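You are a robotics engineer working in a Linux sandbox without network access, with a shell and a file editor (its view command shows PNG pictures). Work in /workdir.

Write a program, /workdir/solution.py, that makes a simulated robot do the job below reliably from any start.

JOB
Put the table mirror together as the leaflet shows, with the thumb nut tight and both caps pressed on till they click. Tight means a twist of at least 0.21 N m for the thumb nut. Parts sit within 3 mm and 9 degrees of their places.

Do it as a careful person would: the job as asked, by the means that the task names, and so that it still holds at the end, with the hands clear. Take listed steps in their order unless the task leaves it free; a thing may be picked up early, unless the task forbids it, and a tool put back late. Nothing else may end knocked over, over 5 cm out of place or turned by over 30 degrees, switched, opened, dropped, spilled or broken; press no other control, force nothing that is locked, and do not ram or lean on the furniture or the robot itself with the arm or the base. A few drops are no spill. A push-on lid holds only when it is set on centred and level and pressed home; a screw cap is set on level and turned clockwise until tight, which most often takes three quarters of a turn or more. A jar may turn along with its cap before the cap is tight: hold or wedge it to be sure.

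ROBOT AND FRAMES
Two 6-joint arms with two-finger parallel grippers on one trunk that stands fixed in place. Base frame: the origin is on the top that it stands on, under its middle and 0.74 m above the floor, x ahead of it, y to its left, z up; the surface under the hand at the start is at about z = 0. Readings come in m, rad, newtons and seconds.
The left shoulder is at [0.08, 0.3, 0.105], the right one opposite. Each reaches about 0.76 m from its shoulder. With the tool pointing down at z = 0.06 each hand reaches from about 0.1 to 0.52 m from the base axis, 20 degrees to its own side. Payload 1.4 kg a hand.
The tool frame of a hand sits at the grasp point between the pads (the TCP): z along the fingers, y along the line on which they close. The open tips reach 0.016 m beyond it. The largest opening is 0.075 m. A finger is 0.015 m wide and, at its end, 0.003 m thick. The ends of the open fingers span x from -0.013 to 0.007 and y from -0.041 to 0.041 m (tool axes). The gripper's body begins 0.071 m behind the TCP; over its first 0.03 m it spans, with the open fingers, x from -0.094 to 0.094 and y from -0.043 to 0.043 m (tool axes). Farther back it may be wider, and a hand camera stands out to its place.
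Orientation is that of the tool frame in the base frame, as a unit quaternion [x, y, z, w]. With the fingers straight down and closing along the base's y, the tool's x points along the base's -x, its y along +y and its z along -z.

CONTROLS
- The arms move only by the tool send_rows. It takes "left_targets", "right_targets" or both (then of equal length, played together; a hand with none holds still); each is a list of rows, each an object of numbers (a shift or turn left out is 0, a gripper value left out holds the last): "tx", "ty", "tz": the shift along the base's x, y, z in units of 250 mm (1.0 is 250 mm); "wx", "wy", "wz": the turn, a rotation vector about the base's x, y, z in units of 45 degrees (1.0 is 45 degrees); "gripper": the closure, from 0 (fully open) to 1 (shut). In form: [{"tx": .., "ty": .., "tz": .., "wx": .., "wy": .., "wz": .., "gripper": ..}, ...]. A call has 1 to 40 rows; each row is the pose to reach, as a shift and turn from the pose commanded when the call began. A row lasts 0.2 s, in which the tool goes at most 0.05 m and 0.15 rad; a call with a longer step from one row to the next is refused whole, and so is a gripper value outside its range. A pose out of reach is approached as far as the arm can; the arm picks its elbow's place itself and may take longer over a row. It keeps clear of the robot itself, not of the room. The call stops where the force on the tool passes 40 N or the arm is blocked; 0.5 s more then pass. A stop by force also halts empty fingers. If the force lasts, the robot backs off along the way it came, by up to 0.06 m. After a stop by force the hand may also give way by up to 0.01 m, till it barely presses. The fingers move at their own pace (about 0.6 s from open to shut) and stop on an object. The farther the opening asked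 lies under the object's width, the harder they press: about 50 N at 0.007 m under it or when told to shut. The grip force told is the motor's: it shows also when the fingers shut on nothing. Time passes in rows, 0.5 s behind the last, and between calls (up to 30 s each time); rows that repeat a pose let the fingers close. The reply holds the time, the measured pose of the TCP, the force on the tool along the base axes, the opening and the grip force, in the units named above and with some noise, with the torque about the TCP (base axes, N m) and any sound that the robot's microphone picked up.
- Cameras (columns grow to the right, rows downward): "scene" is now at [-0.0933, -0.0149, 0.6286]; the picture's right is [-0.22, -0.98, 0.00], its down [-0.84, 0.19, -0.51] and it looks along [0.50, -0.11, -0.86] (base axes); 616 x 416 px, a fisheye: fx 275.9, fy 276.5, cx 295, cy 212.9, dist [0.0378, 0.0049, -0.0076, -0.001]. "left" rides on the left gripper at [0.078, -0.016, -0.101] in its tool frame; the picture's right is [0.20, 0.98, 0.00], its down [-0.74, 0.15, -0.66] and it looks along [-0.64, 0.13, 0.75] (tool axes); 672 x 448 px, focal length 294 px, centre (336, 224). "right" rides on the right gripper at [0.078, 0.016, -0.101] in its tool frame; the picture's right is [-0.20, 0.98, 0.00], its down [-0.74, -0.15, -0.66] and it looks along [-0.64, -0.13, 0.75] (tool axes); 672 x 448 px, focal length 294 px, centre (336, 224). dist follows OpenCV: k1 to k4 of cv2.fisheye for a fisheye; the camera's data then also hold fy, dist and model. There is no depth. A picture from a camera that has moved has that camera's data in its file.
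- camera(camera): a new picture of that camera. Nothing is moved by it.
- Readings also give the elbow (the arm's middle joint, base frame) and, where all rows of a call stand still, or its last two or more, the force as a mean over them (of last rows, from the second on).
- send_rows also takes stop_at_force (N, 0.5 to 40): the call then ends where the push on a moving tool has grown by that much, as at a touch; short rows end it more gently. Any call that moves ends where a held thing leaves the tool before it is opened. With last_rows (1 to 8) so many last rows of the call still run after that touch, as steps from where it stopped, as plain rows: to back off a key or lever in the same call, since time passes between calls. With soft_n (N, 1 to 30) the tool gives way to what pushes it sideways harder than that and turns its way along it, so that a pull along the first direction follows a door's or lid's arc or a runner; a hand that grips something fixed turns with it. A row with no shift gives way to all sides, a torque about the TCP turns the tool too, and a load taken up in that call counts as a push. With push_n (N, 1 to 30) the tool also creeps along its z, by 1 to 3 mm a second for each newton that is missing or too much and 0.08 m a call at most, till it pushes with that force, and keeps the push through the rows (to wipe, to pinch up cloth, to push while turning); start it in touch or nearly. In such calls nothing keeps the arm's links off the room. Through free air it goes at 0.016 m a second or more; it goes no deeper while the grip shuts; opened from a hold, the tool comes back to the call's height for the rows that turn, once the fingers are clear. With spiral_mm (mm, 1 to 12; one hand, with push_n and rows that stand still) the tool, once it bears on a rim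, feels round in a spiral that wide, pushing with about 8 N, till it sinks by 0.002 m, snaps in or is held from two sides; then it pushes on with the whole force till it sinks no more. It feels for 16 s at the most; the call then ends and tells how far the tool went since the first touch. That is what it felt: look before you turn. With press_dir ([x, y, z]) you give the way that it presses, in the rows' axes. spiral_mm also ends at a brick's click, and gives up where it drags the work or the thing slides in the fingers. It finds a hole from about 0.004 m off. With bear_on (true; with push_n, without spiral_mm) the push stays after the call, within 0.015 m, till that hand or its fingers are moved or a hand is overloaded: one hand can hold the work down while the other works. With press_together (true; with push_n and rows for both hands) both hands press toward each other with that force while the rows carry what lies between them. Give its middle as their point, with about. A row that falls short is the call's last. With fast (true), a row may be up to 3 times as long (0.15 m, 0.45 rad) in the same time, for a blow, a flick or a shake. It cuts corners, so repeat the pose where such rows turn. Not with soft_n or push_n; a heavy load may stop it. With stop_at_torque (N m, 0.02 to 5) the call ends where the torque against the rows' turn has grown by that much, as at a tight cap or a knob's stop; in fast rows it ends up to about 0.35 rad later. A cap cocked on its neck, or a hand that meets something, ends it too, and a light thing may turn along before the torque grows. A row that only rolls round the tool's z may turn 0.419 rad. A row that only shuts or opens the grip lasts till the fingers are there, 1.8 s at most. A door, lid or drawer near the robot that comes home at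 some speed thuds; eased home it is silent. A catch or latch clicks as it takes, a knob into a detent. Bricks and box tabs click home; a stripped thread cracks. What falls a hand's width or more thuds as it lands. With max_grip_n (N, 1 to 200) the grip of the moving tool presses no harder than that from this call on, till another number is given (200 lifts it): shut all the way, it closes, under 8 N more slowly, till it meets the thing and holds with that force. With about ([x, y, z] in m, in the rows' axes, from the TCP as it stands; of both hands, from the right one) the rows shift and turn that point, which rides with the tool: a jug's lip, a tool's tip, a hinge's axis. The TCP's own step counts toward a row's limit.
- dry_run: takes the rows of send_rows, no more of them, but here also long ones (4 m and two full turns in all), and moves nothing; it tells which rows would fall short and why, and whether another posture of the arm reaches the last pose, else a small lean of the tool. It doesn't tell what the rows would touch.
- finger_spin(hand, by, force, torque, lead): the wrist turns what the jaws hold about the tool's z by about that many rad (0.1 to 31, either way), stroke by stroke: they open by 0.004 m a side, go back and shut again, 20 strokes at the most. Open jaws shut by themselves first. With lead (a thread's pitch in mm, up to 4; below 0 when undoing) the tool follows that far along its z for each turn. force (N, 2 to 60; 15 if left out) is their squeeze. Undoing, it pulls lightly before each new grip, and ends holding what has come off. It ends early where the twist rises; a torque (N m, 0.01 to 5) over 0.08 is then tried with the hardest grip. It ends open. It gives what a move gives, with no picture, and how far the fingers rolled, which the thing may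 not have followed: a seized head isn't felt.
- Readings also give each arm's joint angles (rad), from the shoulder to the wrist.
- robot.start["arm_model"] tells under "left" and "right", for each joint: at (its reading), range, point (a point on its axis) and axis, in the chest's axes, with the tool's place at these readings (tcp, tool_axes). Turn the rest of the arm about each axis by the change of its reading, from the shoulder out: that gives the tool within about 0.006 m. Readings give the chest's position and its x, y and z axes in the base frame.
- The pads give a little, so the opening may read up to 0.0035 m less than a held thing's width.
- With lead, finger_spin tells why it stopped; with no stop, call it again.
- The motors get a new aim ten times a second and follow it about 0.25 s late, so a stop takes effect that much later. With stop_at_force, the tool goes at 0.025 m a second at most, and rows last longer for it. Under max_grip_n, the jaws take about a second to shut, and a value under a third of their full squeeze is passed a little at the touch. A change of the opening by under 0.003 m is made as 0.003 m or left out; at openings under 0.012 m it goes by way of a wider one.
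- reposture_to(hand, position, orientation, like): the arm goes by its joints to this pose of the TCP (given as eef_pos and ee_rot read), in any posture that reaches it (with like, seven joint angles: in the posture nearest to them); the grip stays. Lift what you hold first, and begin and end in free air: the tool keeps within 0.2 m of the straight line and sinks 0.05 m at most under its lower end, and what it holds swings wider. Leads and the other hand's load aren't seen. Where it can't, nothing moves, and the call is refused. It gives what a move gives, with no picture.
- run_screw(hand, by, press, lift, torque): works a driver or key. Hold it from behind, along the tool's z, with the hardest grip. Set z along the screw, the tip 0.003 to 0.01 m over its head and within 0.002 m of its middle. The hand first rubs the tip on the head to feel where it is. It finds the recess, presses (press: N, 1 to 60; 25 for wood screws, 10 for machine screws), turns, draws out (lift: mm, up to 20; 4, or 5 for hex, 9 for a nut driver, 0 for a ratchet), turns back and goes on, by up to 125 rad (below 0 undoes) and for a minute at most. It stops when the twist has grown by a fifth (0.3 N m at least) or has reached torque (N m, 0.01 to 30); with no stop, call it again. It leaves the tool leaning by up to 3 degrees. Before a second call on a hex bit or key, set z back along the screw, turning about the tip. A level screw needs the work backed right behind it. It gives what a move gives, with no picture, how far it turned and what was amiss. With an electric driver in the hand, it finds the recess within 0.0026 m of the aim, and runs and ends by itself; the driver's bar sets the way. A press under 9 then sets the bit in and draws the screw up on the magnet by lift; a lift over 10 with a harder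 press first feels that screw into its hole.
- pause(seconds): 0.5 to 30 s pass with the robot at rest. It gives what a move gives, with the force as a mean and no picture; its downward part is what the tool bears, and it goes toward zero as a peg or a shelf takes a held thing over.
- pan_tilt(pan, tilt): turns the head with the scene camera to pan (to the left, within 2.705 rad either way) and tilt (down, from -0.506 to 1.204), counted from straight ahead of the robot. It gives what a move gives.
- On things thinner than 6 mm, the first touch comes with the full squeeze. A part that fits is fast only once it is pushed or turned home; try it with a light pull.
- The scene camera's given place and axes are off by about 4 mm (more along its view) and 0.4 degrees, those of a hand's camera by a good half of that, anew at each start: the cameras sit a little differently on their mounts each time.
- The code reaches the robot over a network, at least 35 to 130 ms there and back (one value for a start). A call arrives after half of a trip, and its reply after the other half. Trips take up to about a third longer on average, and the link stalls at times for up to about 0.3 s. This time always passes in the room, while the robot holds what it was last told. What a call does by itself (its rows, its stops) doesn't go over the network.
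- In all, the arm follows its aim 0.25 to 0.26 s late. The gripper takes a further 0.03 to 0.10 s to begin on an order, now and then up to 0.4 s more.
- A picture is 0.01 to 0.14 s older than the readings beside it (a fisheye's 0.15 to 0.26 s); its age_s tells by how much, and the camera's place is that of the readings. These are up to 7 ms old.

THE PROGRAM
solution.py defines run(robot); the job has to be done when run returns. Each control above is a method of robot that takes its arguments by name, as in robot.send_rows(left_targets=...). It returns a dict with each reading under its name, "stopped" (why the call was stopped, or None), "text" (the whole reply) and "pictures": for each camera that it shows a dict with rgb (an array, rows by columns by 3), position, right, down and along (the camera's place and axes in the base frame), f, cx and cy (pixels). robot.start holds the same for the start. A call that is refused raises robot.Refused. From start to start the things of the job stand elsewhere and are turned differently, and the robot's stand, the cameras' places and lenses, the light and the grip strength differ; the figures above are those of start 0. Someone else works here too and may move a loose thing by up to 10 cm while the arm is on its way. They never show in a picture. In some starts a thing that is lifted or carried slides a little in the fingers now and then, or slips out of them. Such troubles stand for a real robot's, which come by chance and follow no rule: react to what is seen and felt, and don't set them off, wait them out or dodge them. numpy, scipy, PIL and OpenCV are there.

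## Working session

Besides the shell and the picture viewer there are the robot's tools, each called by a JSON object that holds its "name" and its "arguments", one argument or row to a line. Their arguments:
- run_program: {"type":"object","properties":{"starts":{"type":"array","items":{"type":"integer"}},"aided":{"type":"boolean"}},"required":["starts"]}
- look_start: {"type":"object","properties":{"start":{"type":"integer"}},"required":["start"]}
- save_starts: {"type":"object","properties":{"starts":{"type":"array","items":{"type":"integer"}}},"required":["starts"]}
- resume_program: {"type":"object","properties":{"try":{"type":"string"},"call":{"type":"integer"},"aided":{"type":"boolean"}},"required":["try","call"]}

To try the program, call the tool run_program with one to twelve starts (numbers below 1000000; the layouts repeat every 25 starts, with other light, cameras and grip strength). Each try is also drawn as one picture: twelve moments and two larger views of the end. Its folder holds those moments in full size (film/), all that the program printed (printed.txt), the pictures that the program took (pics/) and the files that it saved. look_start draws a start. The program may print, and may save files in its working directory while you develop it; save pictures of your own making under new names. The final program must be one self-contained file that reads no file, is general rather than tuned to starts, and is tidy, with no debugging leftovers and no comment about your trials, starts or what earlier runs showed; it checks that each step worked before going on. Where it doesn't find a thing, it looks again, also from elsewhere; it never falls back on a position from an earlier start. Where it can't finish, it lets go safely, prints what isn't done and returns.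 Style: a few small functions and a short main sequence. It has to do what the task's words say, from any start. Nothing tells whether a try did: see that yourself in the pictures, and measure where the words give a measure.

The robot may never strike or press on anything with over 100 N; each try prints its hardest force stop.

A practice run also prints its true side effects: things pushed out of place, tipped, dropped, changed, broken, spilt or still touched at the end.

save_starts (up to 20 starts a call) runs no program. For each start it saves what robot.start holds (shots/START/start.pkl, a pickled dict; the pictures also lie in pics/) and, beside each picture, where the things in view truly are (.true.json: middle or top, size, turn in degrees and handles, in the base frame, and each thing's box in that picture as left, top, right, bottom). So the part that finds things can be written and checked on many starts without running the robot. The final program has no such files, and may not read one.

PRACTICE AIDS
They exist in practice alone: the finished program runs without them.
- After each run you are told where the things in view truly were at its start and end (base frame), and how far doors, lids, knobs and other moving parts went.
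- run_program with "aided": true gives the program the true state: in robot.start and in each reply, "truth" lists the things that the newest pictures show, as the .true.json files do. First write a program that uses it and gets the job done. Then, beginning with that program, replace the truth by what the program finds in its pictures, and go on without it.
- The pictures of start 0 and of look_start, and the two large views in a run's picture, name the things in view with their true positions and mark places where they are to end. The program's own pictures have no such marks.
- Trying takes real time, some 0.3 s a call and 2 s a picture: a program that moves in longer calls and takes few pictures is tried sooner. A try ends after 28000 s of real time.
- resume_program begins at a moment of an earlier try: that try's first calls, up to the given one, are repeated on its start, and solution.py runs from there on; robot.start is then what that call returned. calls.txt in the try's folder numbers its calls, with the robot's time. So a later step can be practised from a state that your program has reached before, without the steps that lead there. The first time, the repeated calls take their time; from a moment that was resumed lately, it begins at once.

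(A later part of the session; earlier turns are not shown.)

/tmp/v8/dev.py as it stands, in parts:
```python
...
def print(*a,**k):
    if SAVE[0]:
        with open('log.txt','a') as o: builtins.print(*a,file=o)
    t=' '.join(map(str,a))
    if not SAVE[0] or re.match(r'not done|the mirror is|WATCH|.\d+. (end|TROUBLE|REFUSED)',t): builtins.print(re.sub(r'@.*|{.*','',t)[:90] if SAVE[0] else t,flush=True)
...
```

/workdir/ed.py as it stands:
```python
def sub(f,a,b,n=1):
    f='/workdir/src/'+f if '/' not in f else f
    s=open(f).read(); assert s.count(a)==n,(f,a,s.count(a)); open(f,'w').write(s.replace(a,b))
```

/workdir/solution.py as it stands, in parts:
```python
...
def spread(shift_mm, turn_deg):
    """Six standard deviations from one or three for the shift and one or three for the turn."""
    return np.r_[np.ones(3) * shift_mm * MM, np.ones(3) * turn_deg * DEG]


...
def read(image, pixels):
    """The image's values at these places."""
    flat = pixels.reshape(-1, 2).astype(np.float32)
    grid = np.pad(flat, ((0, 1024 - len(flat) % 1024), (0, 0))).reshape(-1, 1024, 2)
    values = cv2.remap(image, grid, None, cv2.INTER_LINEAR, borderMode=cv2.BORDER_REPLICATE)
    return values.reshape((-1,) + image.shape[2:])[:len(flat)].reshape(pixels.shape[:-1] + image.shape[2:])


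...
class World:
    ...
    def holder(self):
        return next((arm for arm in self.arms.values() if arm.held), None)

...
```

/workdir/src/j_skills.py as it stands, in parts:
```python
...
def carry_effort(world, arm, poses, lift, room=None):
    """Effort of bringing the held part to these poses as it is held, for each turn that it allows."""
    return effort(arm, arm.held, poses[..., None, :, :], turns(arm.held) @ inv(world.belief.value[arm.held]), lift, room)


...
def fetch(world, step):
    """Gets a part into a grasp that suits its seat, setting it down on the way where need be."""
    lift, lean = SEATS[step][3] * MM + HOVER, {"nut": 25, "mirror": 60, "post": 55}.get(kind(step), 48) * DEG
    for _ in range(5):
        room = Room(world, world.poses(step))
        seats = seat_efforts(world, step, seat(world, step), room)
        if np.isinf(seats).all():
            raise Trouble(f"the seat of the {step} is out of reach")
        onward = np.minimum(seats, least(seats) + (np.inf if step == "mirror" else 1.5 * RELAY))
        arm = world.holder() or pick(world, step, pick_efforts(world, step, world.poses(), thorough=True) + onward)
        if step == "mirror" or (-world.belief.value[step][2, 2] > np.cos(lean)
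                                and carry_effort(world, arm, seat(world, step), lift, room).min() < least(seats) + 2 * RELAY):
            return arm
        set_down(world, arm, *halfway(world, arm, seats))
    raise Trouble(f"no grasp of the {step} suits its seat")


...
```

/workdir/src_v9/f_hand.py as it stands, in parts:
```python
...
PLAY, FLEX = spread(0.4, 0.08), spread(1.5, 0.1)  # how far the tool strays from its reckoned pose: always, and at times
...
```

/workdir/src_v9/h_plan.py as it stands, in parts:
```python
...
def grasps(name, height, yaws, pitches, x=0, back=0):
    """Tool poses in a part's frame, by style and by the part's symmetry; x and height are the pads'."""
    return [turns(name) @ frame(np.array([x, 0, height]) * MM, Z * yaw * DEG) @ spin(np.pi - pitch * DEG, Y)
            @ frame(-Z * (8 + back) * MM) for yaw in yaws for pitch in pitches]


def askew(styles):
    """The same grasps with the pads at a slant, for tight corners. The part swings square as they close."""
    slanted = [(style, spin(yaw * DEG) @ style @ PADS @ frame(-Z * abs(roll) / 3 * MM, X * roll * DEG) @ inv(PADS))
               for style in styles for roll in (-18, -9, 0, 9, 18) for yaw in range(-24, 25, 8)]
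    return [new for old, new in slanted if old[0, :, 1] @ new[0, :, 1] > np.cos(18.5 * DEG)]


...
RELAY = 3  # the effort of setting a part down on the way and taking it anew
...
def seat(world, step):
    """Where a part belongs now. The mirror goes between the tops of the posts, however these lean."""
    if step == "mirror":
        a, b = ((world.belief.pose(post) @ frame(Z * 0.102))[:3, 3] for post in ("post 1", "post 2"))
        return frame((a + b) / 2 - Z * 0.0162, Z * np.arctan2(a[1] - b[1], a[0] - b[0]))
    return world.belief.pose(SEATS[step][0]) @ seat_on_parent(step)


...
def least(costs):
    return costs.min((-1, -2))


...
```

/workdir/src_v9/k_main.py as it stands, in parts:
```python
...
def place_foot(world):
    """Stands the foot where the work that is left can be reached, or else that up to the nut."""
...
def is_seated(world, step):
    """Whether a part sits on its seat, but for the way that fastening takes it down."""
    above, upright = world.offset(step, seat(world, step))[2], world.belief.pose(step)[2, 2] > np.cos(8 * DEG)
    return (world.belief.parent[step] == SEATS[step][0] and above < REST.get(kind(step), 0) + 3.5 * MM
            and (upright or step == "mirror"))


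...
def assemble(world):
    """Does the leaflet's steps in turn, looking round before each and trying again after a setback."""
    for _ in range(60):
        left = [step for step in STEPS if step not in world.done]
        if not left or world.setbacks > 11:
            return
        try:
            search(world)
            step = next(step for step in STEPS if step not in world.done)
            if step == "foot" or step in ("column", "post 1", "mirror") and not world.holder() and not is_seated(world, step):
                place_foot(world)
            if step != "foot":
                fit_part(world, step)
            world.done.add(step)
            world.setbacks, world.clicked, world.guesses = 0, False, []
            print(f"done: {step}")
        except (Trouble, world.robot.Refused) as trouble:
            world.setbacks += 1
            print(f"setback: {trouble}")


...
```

```bash
cd /workdir && cat src/h_plan.py
```

```text
# ---------------------------------------------------------------- planning

def behind_leaflet(world, points):
    """Where the wall may be: just behind the leaflet, but no nearer than the hands were at the start."""
    leaflet = world.belief.pose("leaflet")
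    hands = [carry(inv(leaflet) @ arm.start_tool, SPREAD)[:, 1].max() - 0.01 for arm in world.arms.values()]
    return ((points[..., :2] - leaflet[:2, 3]) @ leaflet[:2, 1] > max(0.115, *hands)) & ("leaflet" not in world.missing)


def from_shoulders(world, points):
    """How far points are from the upright axis of the nearer arm."""
    return np.min([norm(points[..., :2] - arm.pivots[0, :2], axis=-1) for arm in world.arms.values()], 0)


class Room:
    """Height map of what stands on the table, grown cell by cell so that balls can be looked up."""

    CELL, CORNER, SIZE = 2.5 * MM, np.array([-0.35, -0.8]), (540, 640)

    def __init__(self, world, poses):
        self.world = world
        heights = self.walls(world) * np.int16(1000)
        for name, pose in {**poses, "stand": frame()}.items():
            points = carry(pose, shape_of(name).points)
            np.maximum.at(heights, self.cells(points), (points[:, 2] / MM).astype(np.int16))
        maps, kernels = [heights], [cv2.getStructuringElement(k, (3, 3)) for k in (cv2.MORPH_CROSS, cv2.MORPH_RECT)]
        for k in range(28):
            maps.append(cv2.dilate(maps[-1], kernels[k % 2]))
        self.maps = np.array(maps)

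    @classmethod
    def cells(cls, points):
        cells = np.clip(np.round((points[..., :2] - cls.CORNER) / cls.CELL), 0, np.array(cls.SIZE) - 1).astype(int)
        return cells[..., 0], cells[..., 1]

    @classmethod
    def walls(cls, world):
        """Bars the space behind the leaflet, and all that is not near a place where a thing has been."""
        outside = np.ones(cls.SIZE, np.uint8)
        cv2.fillConvexPoly(outside, cv2.convexHull(np.int32(np.c_[cls.cells(np.array(world.places))[::-1]])), 0)
        grid = np.moveaxis(np.indices(cls.SIZE), 0, -1) * cls.CELL + cls.CORNER
        return (cv2.distanceTransform(outside, cv2.DIST_L2, 5) * cls.CELL > 0.15) | behind_leaflet(world, grid)

    def above(self, points, radii):
        """Height of balls over what is under or beside them."""
        growth = np.clip(np.ceil(radii / self.CELL - 0.01), 0, len(self.maps) - 1).astype(int)
        return points[..., 2] - self.maps[(growth, *self.cells(points))] * MM

    def free(self, arm, angles, margin, opening, load=None, other=None):
        """Which postures keep this margin to the room, are clear of the robot itself, and have the wrist off its first axis."""
        margin = np.reshape(margin, (-1, 1))
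        points = [(FINGER_POINTS + Y * width / 2) * [1, sign, 1] for width in np.ravel(opening) for sign in (-1, 1)]
        tools, (middles, radii) = arm.tool_at(angles), arm.balls(angles)
        points = carry(tools, np.vstack(points + ([] if load is None else [load])))
        free = (self.above(points, margin) > margin - 2 * MM).all(1)
        for wide, deep in ((0.6, 1), (0.85, 0.8), (1, 0.53)):
            free &= (self.above(middles[:, 4:], wide * (radii[4:] + margin)) > deep * (radii[4:] + margin)).all(1)
        partner = self.world.partner(arm)
        fixed = np.r_[np.column_stack(partner.balls(partner.angles() if other is None else other)), MAST]
        fixed[:-len(MAST), 3] += np.where(np.arange(len(fixed) - len(MAST)) < 8, 0.012, 0.028)
        points = np.hstack([carry(tools, SPREAD), points[:, ::12]])
        middles, radii = np.hstack([middles, points]), np.r_[radii, np.full(points.shape[1], 0.005)]
        gaps = cdist(middles.reshape(-1, 3), fixed[:, :3]) - fixed[:, 3]
        free &= (gaps.min(1).reshape(len(angles), -1) > radii + 0.012 + margin).all(1)
        own = norm(middles[:, 16:, None] - middles[:, None, :6], axis=-1).min(2) - radii[0] - radii[16:]
        wrist_out = ((middles[:, 15] - arm.pivots[0]) * spin(angles[:, 0], arm.axes[0])[:, :3, 0]).sum(1)
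        return free & (own > 0.002).all(1) & (wrist_out > 0.045) & (arm.room_to_move(angles) > 0.035)

    def route(self, arm, goal, opening, load, margin):
        """Joint waypoints from the arm's posture to the goal, or None. Trees grow from both ends till they meet."""
        ends, rng = np.array([arm.angles(), goal]), self.world.rng

        def advance(start, end):
            angles = np.linspace(start, end, int(norm((end - start) * REACH) / 0.008) + 2)
            away = cdist(angles * REACH, ends * REACH).min(1)
            free = self.free(arm, angles, np.clip(0.2 * away, 2 * MM, margin), opening, load) | (away < 8 * MM)
            return angles[np.argmin(np.r_[free[1:], False])]

        def grow(tree, target):
            branch = tree[cdist([branch[-1] * REACH for branch in tree], [target * REACH]).argmin()]
            tree.append(branch + [advance(branch[-1], target)])
            return tree[-1]

        def shortened(stops):
            kept = [0]
            while kept[-1] < len(stops) - 1:
                kept.append(next((k for k in range(len(stops) - 1, kept[-1] + 1, -1)
                                  if np.allclose(advance(stops[kept[-1]], stops[k]), stops[k])), kept[-1] + 1))
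            return [stops[k] for k in kept]

        trees, target = [[[end]] for end in ends], goal
        for k in range(200):
            near, far = trees[k % 2], trees[1 - k % 2]
            out = grow(near, target)
            back = grow(far, out[-1])
            if np.allclose(out[-1], back[-1]):
                return shortened((out + back[-2::-1])[::-1 if k % 2 else 1])
            target = far[rng.integers(len(far))][-1] + rng.normal(size=6) * rng.uniform(0.05, 0.3)
        return None


def grasps(name, height, yaws, pitches, x=0, back=0):
    """Tool poses in a part's frame, by style and by the part's symmetry; x and height are the pads'."""
    return [turns(name) @ frame(np.array([x, 0, height]) * MM, Z * yaw * DEG) @ spin(np.pi - pitch * DEG, Y)
            @ frame(-Z * (8 + back) * MM) for yaw in yaws for pitch in pitches]


def askew(styles):
    """The same grasps with the pads at a slant, for tight corners. The part swings square as they close."""
    slanted = [(style, spin(yaw * DEG) @ style @ PADS @ frame(-Z * abs(roll) / 3 * MM, X * roll * DEG) @ inv(PADS))
               for style in styles for roll in (-18, -9, 0, 9, 18) for yaw in range(-24, 25, 8)]
    return [new for old, new in slanted if old[0, :, 1] @ new[0, :, 1] > np.cos(18.5 * DEG)]


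# The grasps in which a part can be fitted, and those that only serve to bring it nearer or to right it.
FITTING = {
    "foot": grasps("foot", 50, range(0, 180, 20), (0, 20, 35)),
    "column": grasps("column", 33, [15], (0, 15, 30, 45)),
    "crossbar": grasps("crossbar", 9.5, [0], (0, 12, -15)) + grasps("crossbar", 11, [0], (24, 36, -30)),
    "nut": grasps("nut", 11, [15], [0]),
    "post": grasps("post", 42, [0, 90], (0, 15, 25, 35, 45, -20, -35)),
    "mirror": grasps("mirror", 0, [0], (0, 15, 25, 35, 45, -20, -35), back=8)
    + grasps("mirror", 0, [0], (25, 40, 55, -30), back=35),
    "cap": grasps("cap", 12, [0], (15, 22, 30, -20, -32)) + grasps("cap", 13, [0], (38, 45)),
}
STEEP = [sign * pitch for pitch in (50, 70, 90, 140, 160, 180) for sign in (1, -1)]
MAKESHIFT = {
    "foot": [],
    "column": grasps("column", 30, [15], STEEP[:6], back=3) + askew(grasps("column", 33, [15], (45, -40))),
    "crossbar": grasps("crossbar", 18, range(0, 360, 90), (0, 20, 40), x=80)
    + grasps("crossbar", 18, [90, 270], STEEP, x=80, back=3),
    "nut": grasps("nut", 11, [15], [20]) + grasps("nut", 6, [15], STEEP, back=3)
    + askew(grasps("nut", 12.5, [15], (30, 43, -30, -40))),
    "post": grasps("post", 48, [0, 90], (53, -53, 70, -70, 90, -90), back=4.5),
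    "mirror": [],
    "cap": grasps("cap", 10, [0], STEEP + [115, -115, -42], back=3)
    + askew(grasps("cap", 13, [0], (32, 45, -35)) + grasps("cap", 10, [0], (55, 90, 125, -55, -90, -125, 145, -145), back=4)),
}
GRASPS = {name: np.array(FITTING[name] + MAKESHIFT[name]) for name in FITTING}
# How a part can rest on the table: tipped by so many degrees toward a direction; and how much further
# it may be tipped when it is let go.
RESTS = {"foot": ([(0, 0)], 0), "column": ([(0, 15), (90, 15)], 10), "crossbar": ([(0, 90), (90, 90), (180, 90)], 15),
         "nut": ([(0, 15), (90, 15), (180, 15)], 15), "post": ([(0, 0), (90, 0), (90, 90)], 4), "mirror": ([], 0),
         "cap": ([(0, 0), (90, 0), (180, 0)], 15)}
# The steps in the leaflet's order: what the part sits on, its seat there (x, z), and its way into the seat.
SEATS = {"column": ("foot", 0, 16, 71), "crossbar": ("foot", 0, 66, 21), "nut": ("foot", 0, 75.7, 11.3),
         "post 1": ("crossbar", 80, 9.7, 22), "post 2": ("crossbar", -80, 9.7, 22), "mirror": ("crossbar", 0, 95.5, 22),
         "cap 1": ("post 1", 0, 94, 8), "cap 2": ("post 2", 0, 94, 8)}
STEPS = ("foot", *SEATS)
DEPTH = {"holder": 18, "rack": 12}
REST = {"nut": 7.7 * MM, "cap": 1 * MM}  # how far over its seat a part rests till it is turned or pressed
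HOVER = 10 * MM
EASY = 3  # the usual effort of a step
RELAY = 3  # the effort of setting a part down on the way and taking it anew
BLIND = 9  # the effort of working on a cap with the mirror between it and the camera


def seat_on_parent(step):
    """The x axes of the posts and caps point toward the mirror."""
    _, x, z, _ = SEATS[step]
    return frame(np.array([x, 0, z]) * MM, Z * np.pi * (x > 0))


def seat_on_foot(world, step):
    if step == "foot" or step in world.done:
        return world.belief.relate("foot", step)[0]
    return seat_on_foot(world, SEATS[step][0]) @ seat_on_parent(step)


def seat(world, step):
    """Where a part belongs now. The mirror goes between the tops of the posts, however these lean."""
    if step == "mirror":
        a, b = ((world.belief.pose(post) @ frame(Z * 0.102))[:3, 3] for post in ("post 1", "post 2"))
        return frame((a + b) / 2 - Z * 0.0162, Z * np.arctan2(a[1] - b[1], a[0] - b[0]))
    return world.belief.pose(SEATS[step][0]) @ seat_on_parent(step)


def lift_for(world, name):
    """How far a part must rise to be clear of what it stands on or in."""
    parent = world.belief.parent[name]
    return (0 if parent is None else DEPTH.get(parent) or SEATS[name][3]) * MM + HOVER


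def gape(name):
    """How far the fingers open beside a part, or beside the nut on the foot."""
    return (WIDTH["nut" if name == "foot" else kind(name)] + 20) * MM


def styles_of(world, name):
    """The grasps for a part as it is now."""
    if world.handle(name) == kind(name):
        return GRASPS[kind(name)]
    return world.belief.value["nut"] @ GRASPS["nut"][0].reshape(2, -1, 4, 4).swapaxes(0, 1)


def effort(arm, name, poses, holds, lift, room=None):
    """How awkward it is to hold a part at these poses and straight above; infinite where it can't be."""
    tools = poses @ holds
    costs, slant = np.full(tools.shape[:-2], np.inf), abs(tools[..., 2, 1])
    tips = (tools[..., 2, :3] @ TIP.T).min(-1) + tools[..., 2, 3] - slant * gape(name) / 2
    heel = tools[..., 2, :3] @ HEEL + tools[..., 2, 3] - slant * 0.05
    fine = (tools[..., 2, 2] < -0.5) & (slant < 0.4) & (tips > 1.4 * MM) & (heel > 16 * MM)
    if not fine.any():
        return costs
    tools = tools[fine]
    low, high = arm.solve(tools), arm.solve(frame(Z * lift) @ tools)
    leeway = np.minimum(arm.room_to_move(low), arm.room_to_move(high))
    cost = np.where(leeway > 0.05, 0.08 / np.clip(leeway - 0.03, 0.01, 0.4), np.inf)
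    cost += np.interp(norm(tools[:, :2, 3] - arm.pivots[0, :2], axis=-1), [0.1, 0.19, 0.8], [2, 0.3, 1.2])
    cost += 1.5 * (1 + tools[:, 2, 2]) + 0.3 * (tools[:, 2, 0] > 0.1) + 2 * abs(tools[:, 2, 1])
    cost += sum(3 * np.exp(-(norm(low - snag, axis=-1) / 0.4) ** 2) for snag in arm.snags)
    for angles, margin, penalty in ((low, 0, np.inf), (high, 0, np.inf), (low, 3 * MM, 1)):
        live = np.isfinite(cost)
        if room and live.any():
            free = room.free(arm, angles[live], margin, (WIDTH[kind(name)] * MM, gape(name)), other=PARK)
            cost[live] += np.where(free, 0, penalty)
    costs[fine] = cost
    return costs + BLIND * (kind(name) == "cap") * (poses[..., 2, 3] > 0.1) * (holds[..., 0, 0] > 0.5)


def efforts(world, name, poses, lift, room=None, seating=False, thorough=False):
    """Effort of holding a part at these poses, by arm and style of grasp. A cap is seated across the mirror."""
    styles, count = styles_of(world, name)[:, ::1 + (seating and kind(name) == "cap")], len(FITTING[kind(name)])
    costs = np.full(poses.shape[:-2] + (2, len(styles)), np.inf)
    for group in (slice(count), slice(count, count if seating else None)):
        if thorough or np.isinf(costs).all():
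            costs[..., group] = np.stack([effort(arm, name, poses[..., None, None, :, :], styles[group], lift, room).min(-1)
                                          for arm in world.arms.values()], -2)
    costs[..., count:] += 1
    return costs + 2 * RELAY * np.maximum(0, np.arccos(np.clip(-styles[:, 0, 2, 2], -1, 1)) - 1)


def seat_efforts(world, step, seats, room=None):
    return efforts(world, step, seats, SEATS[step][3] * MM + HOVER, room, seating=True)


def pick_efforts(world, name, poses, thorough=False):
    """The same for taking a part from among things at these poses."""
    room = Room(world, {other: pose for other, pose in poses.items() if name not in world.belief.lineage(other)})
    return efforts(world, name, poses[name], lift_for(world, name), room, thorough=thorough)


def least(costs):
    return costs.min((-1, -2))


def step_effort(step, picks, seats):
    """Effort of a whole step. Posts and mirror can't be set down on the way."""
    direct = least(picks + seats)
    return direct if step in STORED else np.minimum(direct, least(picks) + least(seats) + RELAY)


def spots(world, name, room, yaws, rest=np.eye(4)):
    """Places on a grid at which a part would rest on free table."""
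    places = np.mgrid[0.1:0.5:0.02, -0.36:0.37:0.02, 0:1].reshape(3, -1).T
    places = frame(places[:, None], np.outer(yaws, Z) * DEG).reshape(-1, 4, 4)
    points = carry(places @ rest, shape_of(name).hull) * [1, 1, 0]
    points = np.concatenate([points * share + places[:, None, :3, 3] * (1 - share) for share in (1, 0.6, 0.2)], 1)
    return places[((from_shoulders(world, points) > 0.11) & (room.above(points, np.array(0.015)) >= 0)).all(1)]


def site_effort(world, site, steps, picks):
    """Effort of these steps with the foot at a site, undoing them in thought from the last to the first."""
    start = world.poses()
    poses = {**start, **{step: site @ seat_on_foot(world, step) for step in STEPS[:STEPS.index(steps[-1]) + 1]}}
    room, total = Room(world, poses), 0
    if not all(room.free(arm, PARK[None], 15 * MM, OPEN, other=PARK) for arm in world.arms.values()):
        return np.inf
    for step in reversed(steps):
        if np.isfinite(total):
            place, poses[step] = poses[step], start[step]
            seats = seat_efforts(world, step, place, Room(world, poses))
            total += step_effort(step, pick_efforts(world, step, poses), seats)
    if np.isfinite(total) and not np.allclose(site[:2, 3], start["foot"][:2, 3]):
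        total += least(picks["foot"] + pick_efforts(world, "foot", poses))
    return total


def choose_site(world, steps):
    """Where the foot should stand so that these steps are within easy reach, or None if no place suits."""
    picks = {name: pick_efforts(world, name, {**world.poses("foot", *steps[:k]), name: world.belief.pose(name)})
             for k, name in enumerate(steps)}
    picks["foot"] = pick_efforts(world, "foot", world.poses())
    here = world.belief.pose("foot") @ turns("foot")[:1 if world.riders("foot") else 2]
    if world.done and site_effort(world, here[0], steps, picks) < EASY * len(steps):
        return here[0]
    sites = np.r_[here, spots(world, "foot", Room(world, world.poses("foot")), range(0, 360, 15))]
    costs = -1.0 * (np.arange(len(sites)) < len(here))
    for step in sorted(steps, key=lambda step: step not in STORED):
        live = np.isfinite(costs)
        if live.any():
            seats = seat_efforts(world, step, sites[live] @ seat_on_foot(world, step))
            costs[live] += step_effort(step, picks[step], seats)
    tried = [(np.inf, -1)]
    while np.isfinite(costs.min()) and len(tried) < 80 and np.isfinite([cost for cost, _ in tried]).sum() < 6:
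        k = costs.argmin()
        tried.append((site_effort(world, sites[k], steps, picks), k))
        costs[norm((sites - sites[k])[:, :2] @ [0.06, 0, 0, 1], axis=1) < 0.03] += 0.5
        costs[k] = np.inf
    cost, k = min(tried)
    return sites[k] if np.isfinite(cost) else None
```

```bash
cd /workdir && cat src/i_search.py; grep -n "#" src/b_shapes.py src/d_belief.py src/e_vision.py src/f_hand.py | cut -c1-190
```

```text
# ---------------------------------------------------------------- searching

# In the order of the search: the least score at which a thing counts as seen on the table.
SCORES = {"leaflet": 0.45, "foot": 0.7, "rack": 0.6, "holder": 0.7, "crossbar": 0.7, "mirror": 0.7, "post 1": 0.8,
          "post 2": 0.8, "column": 0.85, "cap 1": 0.68, "cap 2": 0.68, "nut": 0.8}
TABLE = np.mgrid[0:0.8:0.02, -0.56:0.57:0.02, 0.01:1].reshape(3, -1).T
NEAR = 0.36


def rests(world, name):
    """The ways in which a thing may lie on the table. Only one that has been handled can have fallen over."""
    return [resting(name, *way) for way in RESTS[kind(name)][0]] if name in world.handled else [frame()]


def extent(name, pose):
    return norm(shape_of(name).hull @ pose[:2, :3].T, axis=1).max()


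def rate_places(world, view, name, rest, riders):
    """Rated places all over the table at which the picture looks like a thing with what rides on it."""
    shape, back = shape_of(name), inv(view.pose)
    step = max(4 * MM, 0.8 * shape.grain)
    grid = np.mgrid[0:0.82:step, -0.6:0.6:step, 0:1].reshape(3, -1).T
    seen = carry(back, grid)
    grid = grid[view.inside(view.project(seen)) & (seen[:, 2] > 0.03) & (norm(seen, axis=1) < 2.2 * view.pose[2, 3])
                & ~behind_leaflet(world, grid) & (from_shoulders(world, grid) > 0.1)]
    arc, found = 2 * np.pi / (shape.symmetry if abs(rest[2, 2]) > 0.9 else 2), []
    rate, others = view.rater(name), [(view.rater(other), pose) for other, pose in riders.items()]
    for turn in spin(np.arange(0, arc, 1.5 * step / extent(name, rest) if arc > 0.6 else arc)):
        places = grid[grid @ turn[:3, 1] > 0.2] if name == "leaflet" else grid
        shifts = places @ back[:3, :3].T
        ratings = rate(back @ turn @ rest, shifts)
        live = np.flatnonzero(ratings > 0.1)
        if others:
            ratings[live] += np.mean([other(back @ turn @ pose, shifts[live]) for other, pose in others], 0)
            ratings /= 2
        found += [(ratings[k], frame(places[k]) @ turn, rest) for k in live[np.argsort(-ratings[live])[:60]]]
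    return found


def try_pose(view, name, pose, riders):
    """Fits a thing that is thought to rest on the table near a pose."""
    things, seen, grain = view.things, inv(view.pose) @ pose, shape_of(name).grain
    sigma = grain * np.array([1, 1, 0.01, 0.1, 0.1, min(1 / extent(name, pose), 40)])
    view.things = {**things, **{other: seen @ place for other, place in riders.items()}}
    fit = view.fit(name, seen, covariance(sigma, level(pose)), seen)
    view.things = things
    return fit or Fit(seen, None, 0.4, 0, -np.inf)


def convincing(world, name, fit):
    """Much else is grey like the nut, so most of its edges must show where it is large in a picture."""
    return name != "nut" or fit.count < 50 or fit.share > 0.78 - 0.03 * min(world.setbacks, 5)


def best_guess(world, view, name):
    """The score and pose of what is most like a thing in a picture, by colour, size and edges."""
    riders = world.riders(name)
    found = [place for rest in rests(world, name) for place in rate_places(world, view, name, rest, riders)]
    guesses, remote = [(0, None)], Room.walls(world) & (name not in ("foot", *FIXED))
    while found and len(guesses) < 6:
        rating, place, rest = max(found, key=lambda option: option[0])
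        found = [option for option in found if norm((option[1] - place)[:3, 3]) > 3 * shape_of(name).grain]
        fit = try_pose(view, name, place @ rest, riders)
        doubts = failures(world, name, place) + 2 * (not convincing(world, name, fit)) + remote[Room.cells(place[:3, 3])]
        guesses.append(((rating + fit.share / 2) * 0.7 ** doubts, view.pose @ fit.pose))
    return max(guesses, key=lambda guess: guess[0])


def likeliest_rest(world, view, name):
    """Of the ways in which a thing may lie where it is believed to be, the pose whose edges fit best."""
    ways, pose = rests(world, name), world.belief.pose(name)
    places = pose @ inv(max(ways, key=lambda way: way[2, :3] @ pose[2, :3])) @ spin(np.arange(4) * np.pi / 2)
    fits = [try_pose(view, name, place @ way, {}) for place in places for way in ways]
    return view.pose @ max(fits, key=lambda fit: fit.evidence).pose


def failures(world, name, pose):
    """How often such a thing has already been guessed to be at this place."""
    return sum(other == kind(name) and norm((place - pose)[:3, 3]) < 0.03 for other, place in world.guesses)


def dropped_in(world, view, name):
    """Enters a lost part as sitting in its stand or on its seat, if the picture does not speak against that."""
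    homes = [STORED[name]] if name in STORED else []
    if name in SEATS and world.done.issuperset(STEPS[:STEPS.index(name)]):
        parent = SEATS[name][0]
        homes.append((parent, inv(world.belief.pose(parent)) @ frame(Z * REST.get(kind(name), 0)) @ seat(world, name)))
    for parent, pose in homes:
        if parent in view.things and not failures(world, name, world.belief.pose(parent) @ pose):
            view.things[name] = view.things[parent] @ pose
            if view.presence(name) > 0.5:
                world.mount(name, parent, pose)
                return True
            del view.things[name]
    return False


def enter(world, view, name, pose):
    """Enters a thing as seen on the table at this pose."""
    pose = turned_like(pose, world.belief.pose(name), name) if pose[2, 2] > 0.9 else pose
    world.put(name, pose, spread([30, 30, 0.1], [0.1, 0.1, 15]))
    world.belief.insist(view.camera, name, inv(view.pose) @ pose,
                        spread([4, 4, 99], [99, 99, min(0.25 / extent(name, pose), 15)]), level(pose))


def discover(world, view, name):
    """Enters a missing thing if the picture shows it. It stays in doubt till it has been seen from near."""
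    if not (name in world.handled and dropped_in(world, view, name)):
        score, pose = best_guess(world, view, name)
        if score < SCORES[name] * 0.92 ** min(world.setbacks, 5):
            return
        enter(world, view, name, pose)
    world.missing.remove(name)
    world.guesses.append((kind(name), world.belief.pose(name)))
    world.arrange(view)
    if shape_of(name).radius > 0.03:
        world.places.append(world.belief.pose(name)[:3, 3])
    if name != "leaflet":
        world.measure(view, name)
        world.unsure.add(name)


def turned_over(world, view, name):
    """Whether a thing on the table clearly lies on another side than believed. If so, it is entered anew."""
    belief, fit = world.belief, view.fits.get(name)
    if belief.parent[name] is not None or len(rests(world, name)) < 2 or not fit or fit.share > 0.8:
        return False
    before, axis = belief.saved(), belief.pose(name)[:3, 2]
    enter(world, view, name, likeliest_rest(world, view, name))
    if belief.pose(name)[:3, 2] @ axis < 0.7 and world.measure(view, name, True) and view.fits[name].share > fit.share + 0.1:
        return True
    world.recall(view, before)
    view.fits[name] = fit
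    return False


def confirmed(world, view, name, found):
    """Whether a look from near bears out a thing that is in doubt."""
    if world.belief.parent[name] is not None:
        return found or view.presence(name) > (ABSENT if name in world.done else 0.7)
    if len(rests(world, name)) > 1:
        enter(world, view, name, likeliest_rest(world, view, name))
        found = world.measure(view, name, True)
    fit = view.fits[name]
    return found and convincing(world, name, fit) and (view.presence(name) > ABSENT or fit.share > 0.9 and fit.count > 50)


def is_near(view, name):
    return name in view.things and norm(view.things[name][:3, 3]) < NEAR


def inspect(world, view):
    """Checks the known things against a picture. Only a look from near bears out one that is in doubt."""
    for name, found in world.measure_all(view, [name for name in world.unsure if is_near(view, name)]).items():
        if name not in view.things or found is None:
            continue
        if name in world.unsure and is_near(view, name):
            if confirmed(world, view, name, found):
                world.unsure.remove(name)
                world.places.append(world.belief.pose(name)[:3, 3])
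                world.last_seen[name] = world.places[-1]
            else:
                world.lose(name)
        elif not found and world.belief.parent[name] is None and name not in FIXED:
            if name in world.unsure and view.presence(name) < ABSENT / 3:
                world.lose(name)
            elif view.presence(name) < 2 * ABSENT:
                world.unsure.add(name)
        world.arrange(view)
    for name in SCORES:
        if name in world.missing:
            discover(world, view, name)


def clearness(view, points):
    """How well a view would show small things at these points, from 0 to 1."""
    points = carry(inv(view.pose), points)
    shows = view.visible(points) & (abs(view.project(points) - view.centre) < 0.87 * view.centre).all(1)
    return shows * np.interp(norm(points, axis=1), [0.3, NEAR, 0.6], [1, 0.6, 0.1])


def vantage(world, points, weights, sides=SIDES):
    """The arm and the posture from which its camera sees the most of these weighted points."""
    room, rng, options = Room(world, world.poses()), world.rng, [(0, sides[0], PARK)]
    lowest = 0.2 if world.missing & {"foot", *FIXED} else 0.14
    for side in sides:
        arm = world.arms[side]
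        aims = points[rng.choice(len(points), 2000, p=weights / weights.sum())] - arm.pivots[0]
        angles = rng.uniform([-0.4, -0.8, 0.6, -0.5, 1.1, -1.6], [0.4, 1, 2.4, 0.3, 2.04, 1.6], (2000, 6))
        angles[:, 0] += np.arctan2(aims[:, 1], aims[:, 0]) * arm.axes[0, 2]
        angles[:, 3] += np.pi - angles[:, 1] - angles[:, 2]
        angles = angles[abs(arm.tool_at(angles)[:, 2, 3] - lowest - 0.05) < 0.05]
        view = View(side + " camera", world.robot.start["pictures"][side])
        for posture in angles[room.free(arm, angles, 0.03, OPEN, world.load(arm), PARK)][:80]:
            world.arrange(view, posture)
            options.append((clearness(view, points) ** 2 @ weights * (0.3 if arm.held else 1), side, posture))
    _, side, posture = max(options, key=lambda option: option[0])
    return world.arms[side], posture


def worth_seeing(world, unseen):
    """Points to look at and their weights: round the things in doubt, and where a missing one may be."""
    points = []
    for name in sorted(world.unsure):
        pose = world.belief.pose(name)
        middle = carry(pose, shape_of(name).hull).mean(0)
        points.append(middle + ring(0.7 * extent(name, pose) + 0.012, 0.008, 8))
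    weights = [np.full(8, 1 / 8)] * len(points)
    if world.missing:
        for name in world.missing & set(world.last_seen):
            unseen = unseen / (0.15 + norm((TABLE - world.last_seen[name])[:, :2], axis=1)) ** 2
        points, weights = points + [TABLE], weights + [2 * unseen / unseen.sum()]
    return np.vstack(points), np.concatenate(weights)


def search(world):
    """Looks from ever new places till every thing is found and none is in doubt."""
    unseen, cameras = np.interp(from_shoulders(world, TABLE), [0.09, 0.12, 0.5, 0.7], [0, 1, 1, 0.02]), ["scene"]
    if world.missing:
        world.park()
        cameras += SIDES
    for _ in range(12):
        for camera in cameras:
            view = world.view(camera)
            inspect(world, view)
            unseen *= 1 - 0.9 * (view.visible(carry(inv(view.pose), TABLE)) if camera == "scene" else clearness(view, TABLE))
        if not world.missing and not world.unsure:
            return
        unseen *= (Room(world, world.poses()).above(TABLE, np.array(0.005)) > 0) + 0.02 * ~behind_leaflet(world, TABLE)
        arm, posture = vantage(world, *worth_seeing(world, unseen))
        world.approach(arm, posture, None if arm.held else OPEN)
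        cameras = [arm.side] + ["scene"] * bool(world.missing)
    for name in world.unsure - world.done:
        world.lose(name)
    world.unsure.clear()
    if world.missing:
        raise Trouble("not found: " + ", ".join(sorted(world.missing)))


def survey(world):
    """Shows the things to each hand's camera from several sides, which tells the errors of its arm."""
    search(world)
    points = np.array([pose[:3, 3] + Z * 0.03 for pose in world.poses("leaflet").values()])
    for side, arm in world.arms.items():
        weights = np.ones(len(points))
        for _ in range(3):
            world.approach(arm, vantage(world, points, weights, [side])[1], OPEN)
            view = world.view(side)
            world.measure_all(view)
            weights *= 1 - 0.7 * clearness(view, points)


def wake_up(world):
    """Clears the view, and learns how much the joints drag and where the hands' cameras sit."""
    world.take(world.robot.pan_tilt(pan=0, tilt=1.05))
    for side, arm in world.arms.items():
        world.follow(arm, np.linspace(arm.solve(frame(Z * 0.025) @ world.belief.pose(side)), PARK, 8))
        for sign in (1, -1, 1, -1, 1, 0):
            world.follow(arm, [PARK + 0.025 * sign])
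        view = world.view(side)
        view.things = {}
        world.measure(view, "hand " + side)


src/b_shapes.py:1:# ---------------------------------------------------------------- shapes (millimetres)
src/b_shapes.py:172:# Sections of a finger from its tip to its root: z, x of its two edges, y of its two faces.
src/d_belief.py:1:# ---------------------------------------------------------------- what is where
src/e_vision.py:1:# ---------------------------------------------------------------- pictures
src/e_vision.py:3:# Warmth is log(red / blue) less that of the table: none of a class, full from, full up to, none again.
src/e_vision.py:7:DARK = 45  # no edge can be asked for where the picture is darker than this
src/e_vision.py:10:# Of the points on a thing's rim: the share that lies on an edge, and their count. Evidence counts all its edges.
src/e_vision.py:228:            sums -= np.outer(sums[6], sums[6]) / (sums[6, 6] + 0.25 ** -2)  # blur may swell or shrink the rim
src/f_hand.py:6:# Balls (middle and radius) that cover the gripper behind its fingers, and the mast of the head.
src/f_hand.py:9:# The robot keeps its body clear of the fingers as if they were fully open.
src/f_hand.py:16:PLAY, FLEX = spread(0.4, 0.08), spread(1.5, 0.1)  # how far the tool strays from its reckoned pose: always, and at times
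src/f_hand.py:17:REACH = np.array([0.4, 0.4, 0.35, 0.25, 0.2, 0.12])  # about how far a turn of each joint moves the hand
```

```bash
cd /workdir && python - <<'EOF'
from ed import sub
sub('h_plan.py','"""Which postures keep this margin to the room, are clear of the robot itself, and have the wrist off its first axis."""','"""Which postures keep this margin to the room, are clear of the robot, and have the wrist off its first axis."""')
sub('h_plan.py','''    + askew(grasps("cap", 13, [0], (32, 45, -35)) + grasps("cap", 10, [0], (55, 90, 125, -55, -90, -125, 145, -145), back=4)),
''','''    + askew(grasps("cap", 13, [0], (32, 45, -35))
            + grasps("cap", 10, [0], (55, 90, 125, -55, -90, -125, 145, -145), back=4)),
''')
sub('j_skills.py','''        if step == "mirror" or (-world.belief.value[step][2, 2] > np.cos(lean)
                                and carry_effort(world, arm, seat(world, step), lift, room).min() < least(seats) + 2 * RELAY):
            return arm
''','''        cost = carry_effort(world, arm, seat(world, step), lift, room).min()
        if step == "mirror" or -world.belief.value[step][2, 2] > np.cos(lean) and cost < least(seats) + 2 * RELAY:
            return arm
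''')
sub('k_main.py','''            if step == "foot" or step in ("column", "post 1", "mirror") and not world.holder() and not is_seated(world, step):
                place_foot(world)
''','''            untouched = step in ("column", "post 1", "mirror") and not world.holder() and not is_seated(world, step)
            if step == "foot" or untouched:
                place_foot(world)
''')
sub('f_hand.py','''PLAY, FLEX = spread(0.4, 0.08), spread(1.5, 0.1)  # how far the tool strays from its reckoned pose: always, and at times''','''PLAY, FLEX = spread(0.4, 0.08), spread(1.5, 0.1)  # how far the tool strays from its reckoned pose: always, and at times''')
EOF
python build.py final; awk 'length>125{print FNR": "length": "$0}' solution.py; python - <<'EOF'
import ast,re,collections
src=open('/workdir/solution.py').read(); t=ast.parse(src)
names=[n.name for n in ast.walk(t) if isinstance(n,(ast.FunctionDef,ast.ClassDef))]+[x.id for n in t.body if isinstance(n,ast.Assign) for tt in n.targets for x in ast.walk(tt) if isinstance(x,ast.Name)]
print([n for n in names if len(re.findall(r'\b'+n+r'\b',src))<2]); print(re.findall(r'.*(?:open\(|pickle|truth|workdir|time\.).*',src))
EOF
grep -n "def is_seated" -A5 solution.py | head -8
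```

```text
735: 128: SPREAD = np.array([(x, y * sign, z) for x, y, z in ((-94, 64, -88), (-42, 64, -88), (10, 64, -88), (-64, 60, -50), (7, 60, -50),
[]
[]
2165:def is_seated(world, step):
2166-    """Whether a part sits on its seat, but for the way that fastening takes it down."""
2167-    above, upright = world.offset(step, seat(world, step))[2], world.belief.pose(step)[2, 2] > np.cos(8 * DEG)
2168-    return (world.belief.parent[step] == SEATS[step][0] and above < REST.get(kind(step), 0) + 3.5 * MM
2169-            and (upright or step == "mirror"))
2170-
```

```bash
cd /workdir && sed -n 9,13p src/f_hand.py && python - <<'EOF'
import re
p='/workdir/src/f_hand.py'; s=open(p).read()
old='''(-64, 60, -50), (7, 60, -50),
'''
i=s.index(old); j=i+len(old); ind=len(s[j:])-len(s[j:].lstrip(' '))
s=s[:i]+'(-64, 60, -50),\n'+' '*ind+'(7, 60, -50), '+s[j+ind:]
open(p,'w').write(s)
EOF
sed -n 9,13p src/f_hand.py; python build.py final; awk 'length>125{print FNR": "length}' solution.py; export OMP_NUM_THREADS=1; timeout 100 python mock.py "[5]" | cut -c1-200; python build.py final; cp solution.py final_v10.py; cp -r src src_v10
```

```text
# The robot keeps its body clear of the fingers as if they were fully open.
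SPREAD = np.array([(x, y * sign, z) for x, y, z in ((-94, 64, -88), (-42, 64, -88), (10, 64, -88), (-64, 60, -50), (7, 60, -50),
                                                    (-15, 44, -10), (0, 40, 14)) for sign in (-1, 1)]) * MM
MAST = np.linspace((0, 0, 0, 0.048), (-0.08, 0, 0.4, 0.03), 12)
FINGER_POINTS = np.vstack([between(np.r_[loop, loop[:1]], 2 + int(np.ptp(loop[:, 0]) / 12))
# The robot keeps its body clear of the fingers as if they were fully open.
SPREAD = np.array([(x, y * sign, z) for x, y, z in ((-94, 64, -88), (-42, 64, -88), (10, 64, -88), (-64, 60, -50),
                                                    (7, 60, -50), (-15, 44, -10), (0, 40, 14)) for sign in (-1, 1)]) * MM
MAST = np.linspace((0, 0, 0, 0.048), (-0.08, 0, 0.4, 0.03), 12)
FINGER_POINTS = np.vstack([between(np.r_[loop, loop[:1]], 2 + int(np.ptp(loop[:, 0]) / 12))
5 25s 390 MB 9 191 [140  20 -90] 16.9 16.9|foo0|stay 15.6 15.6|col15|cro12|nut0|nut0|stay 10.6 10.6|pos115|pos215|stay 7.4 7.4|mir25|cap122|out|cap238|out
```

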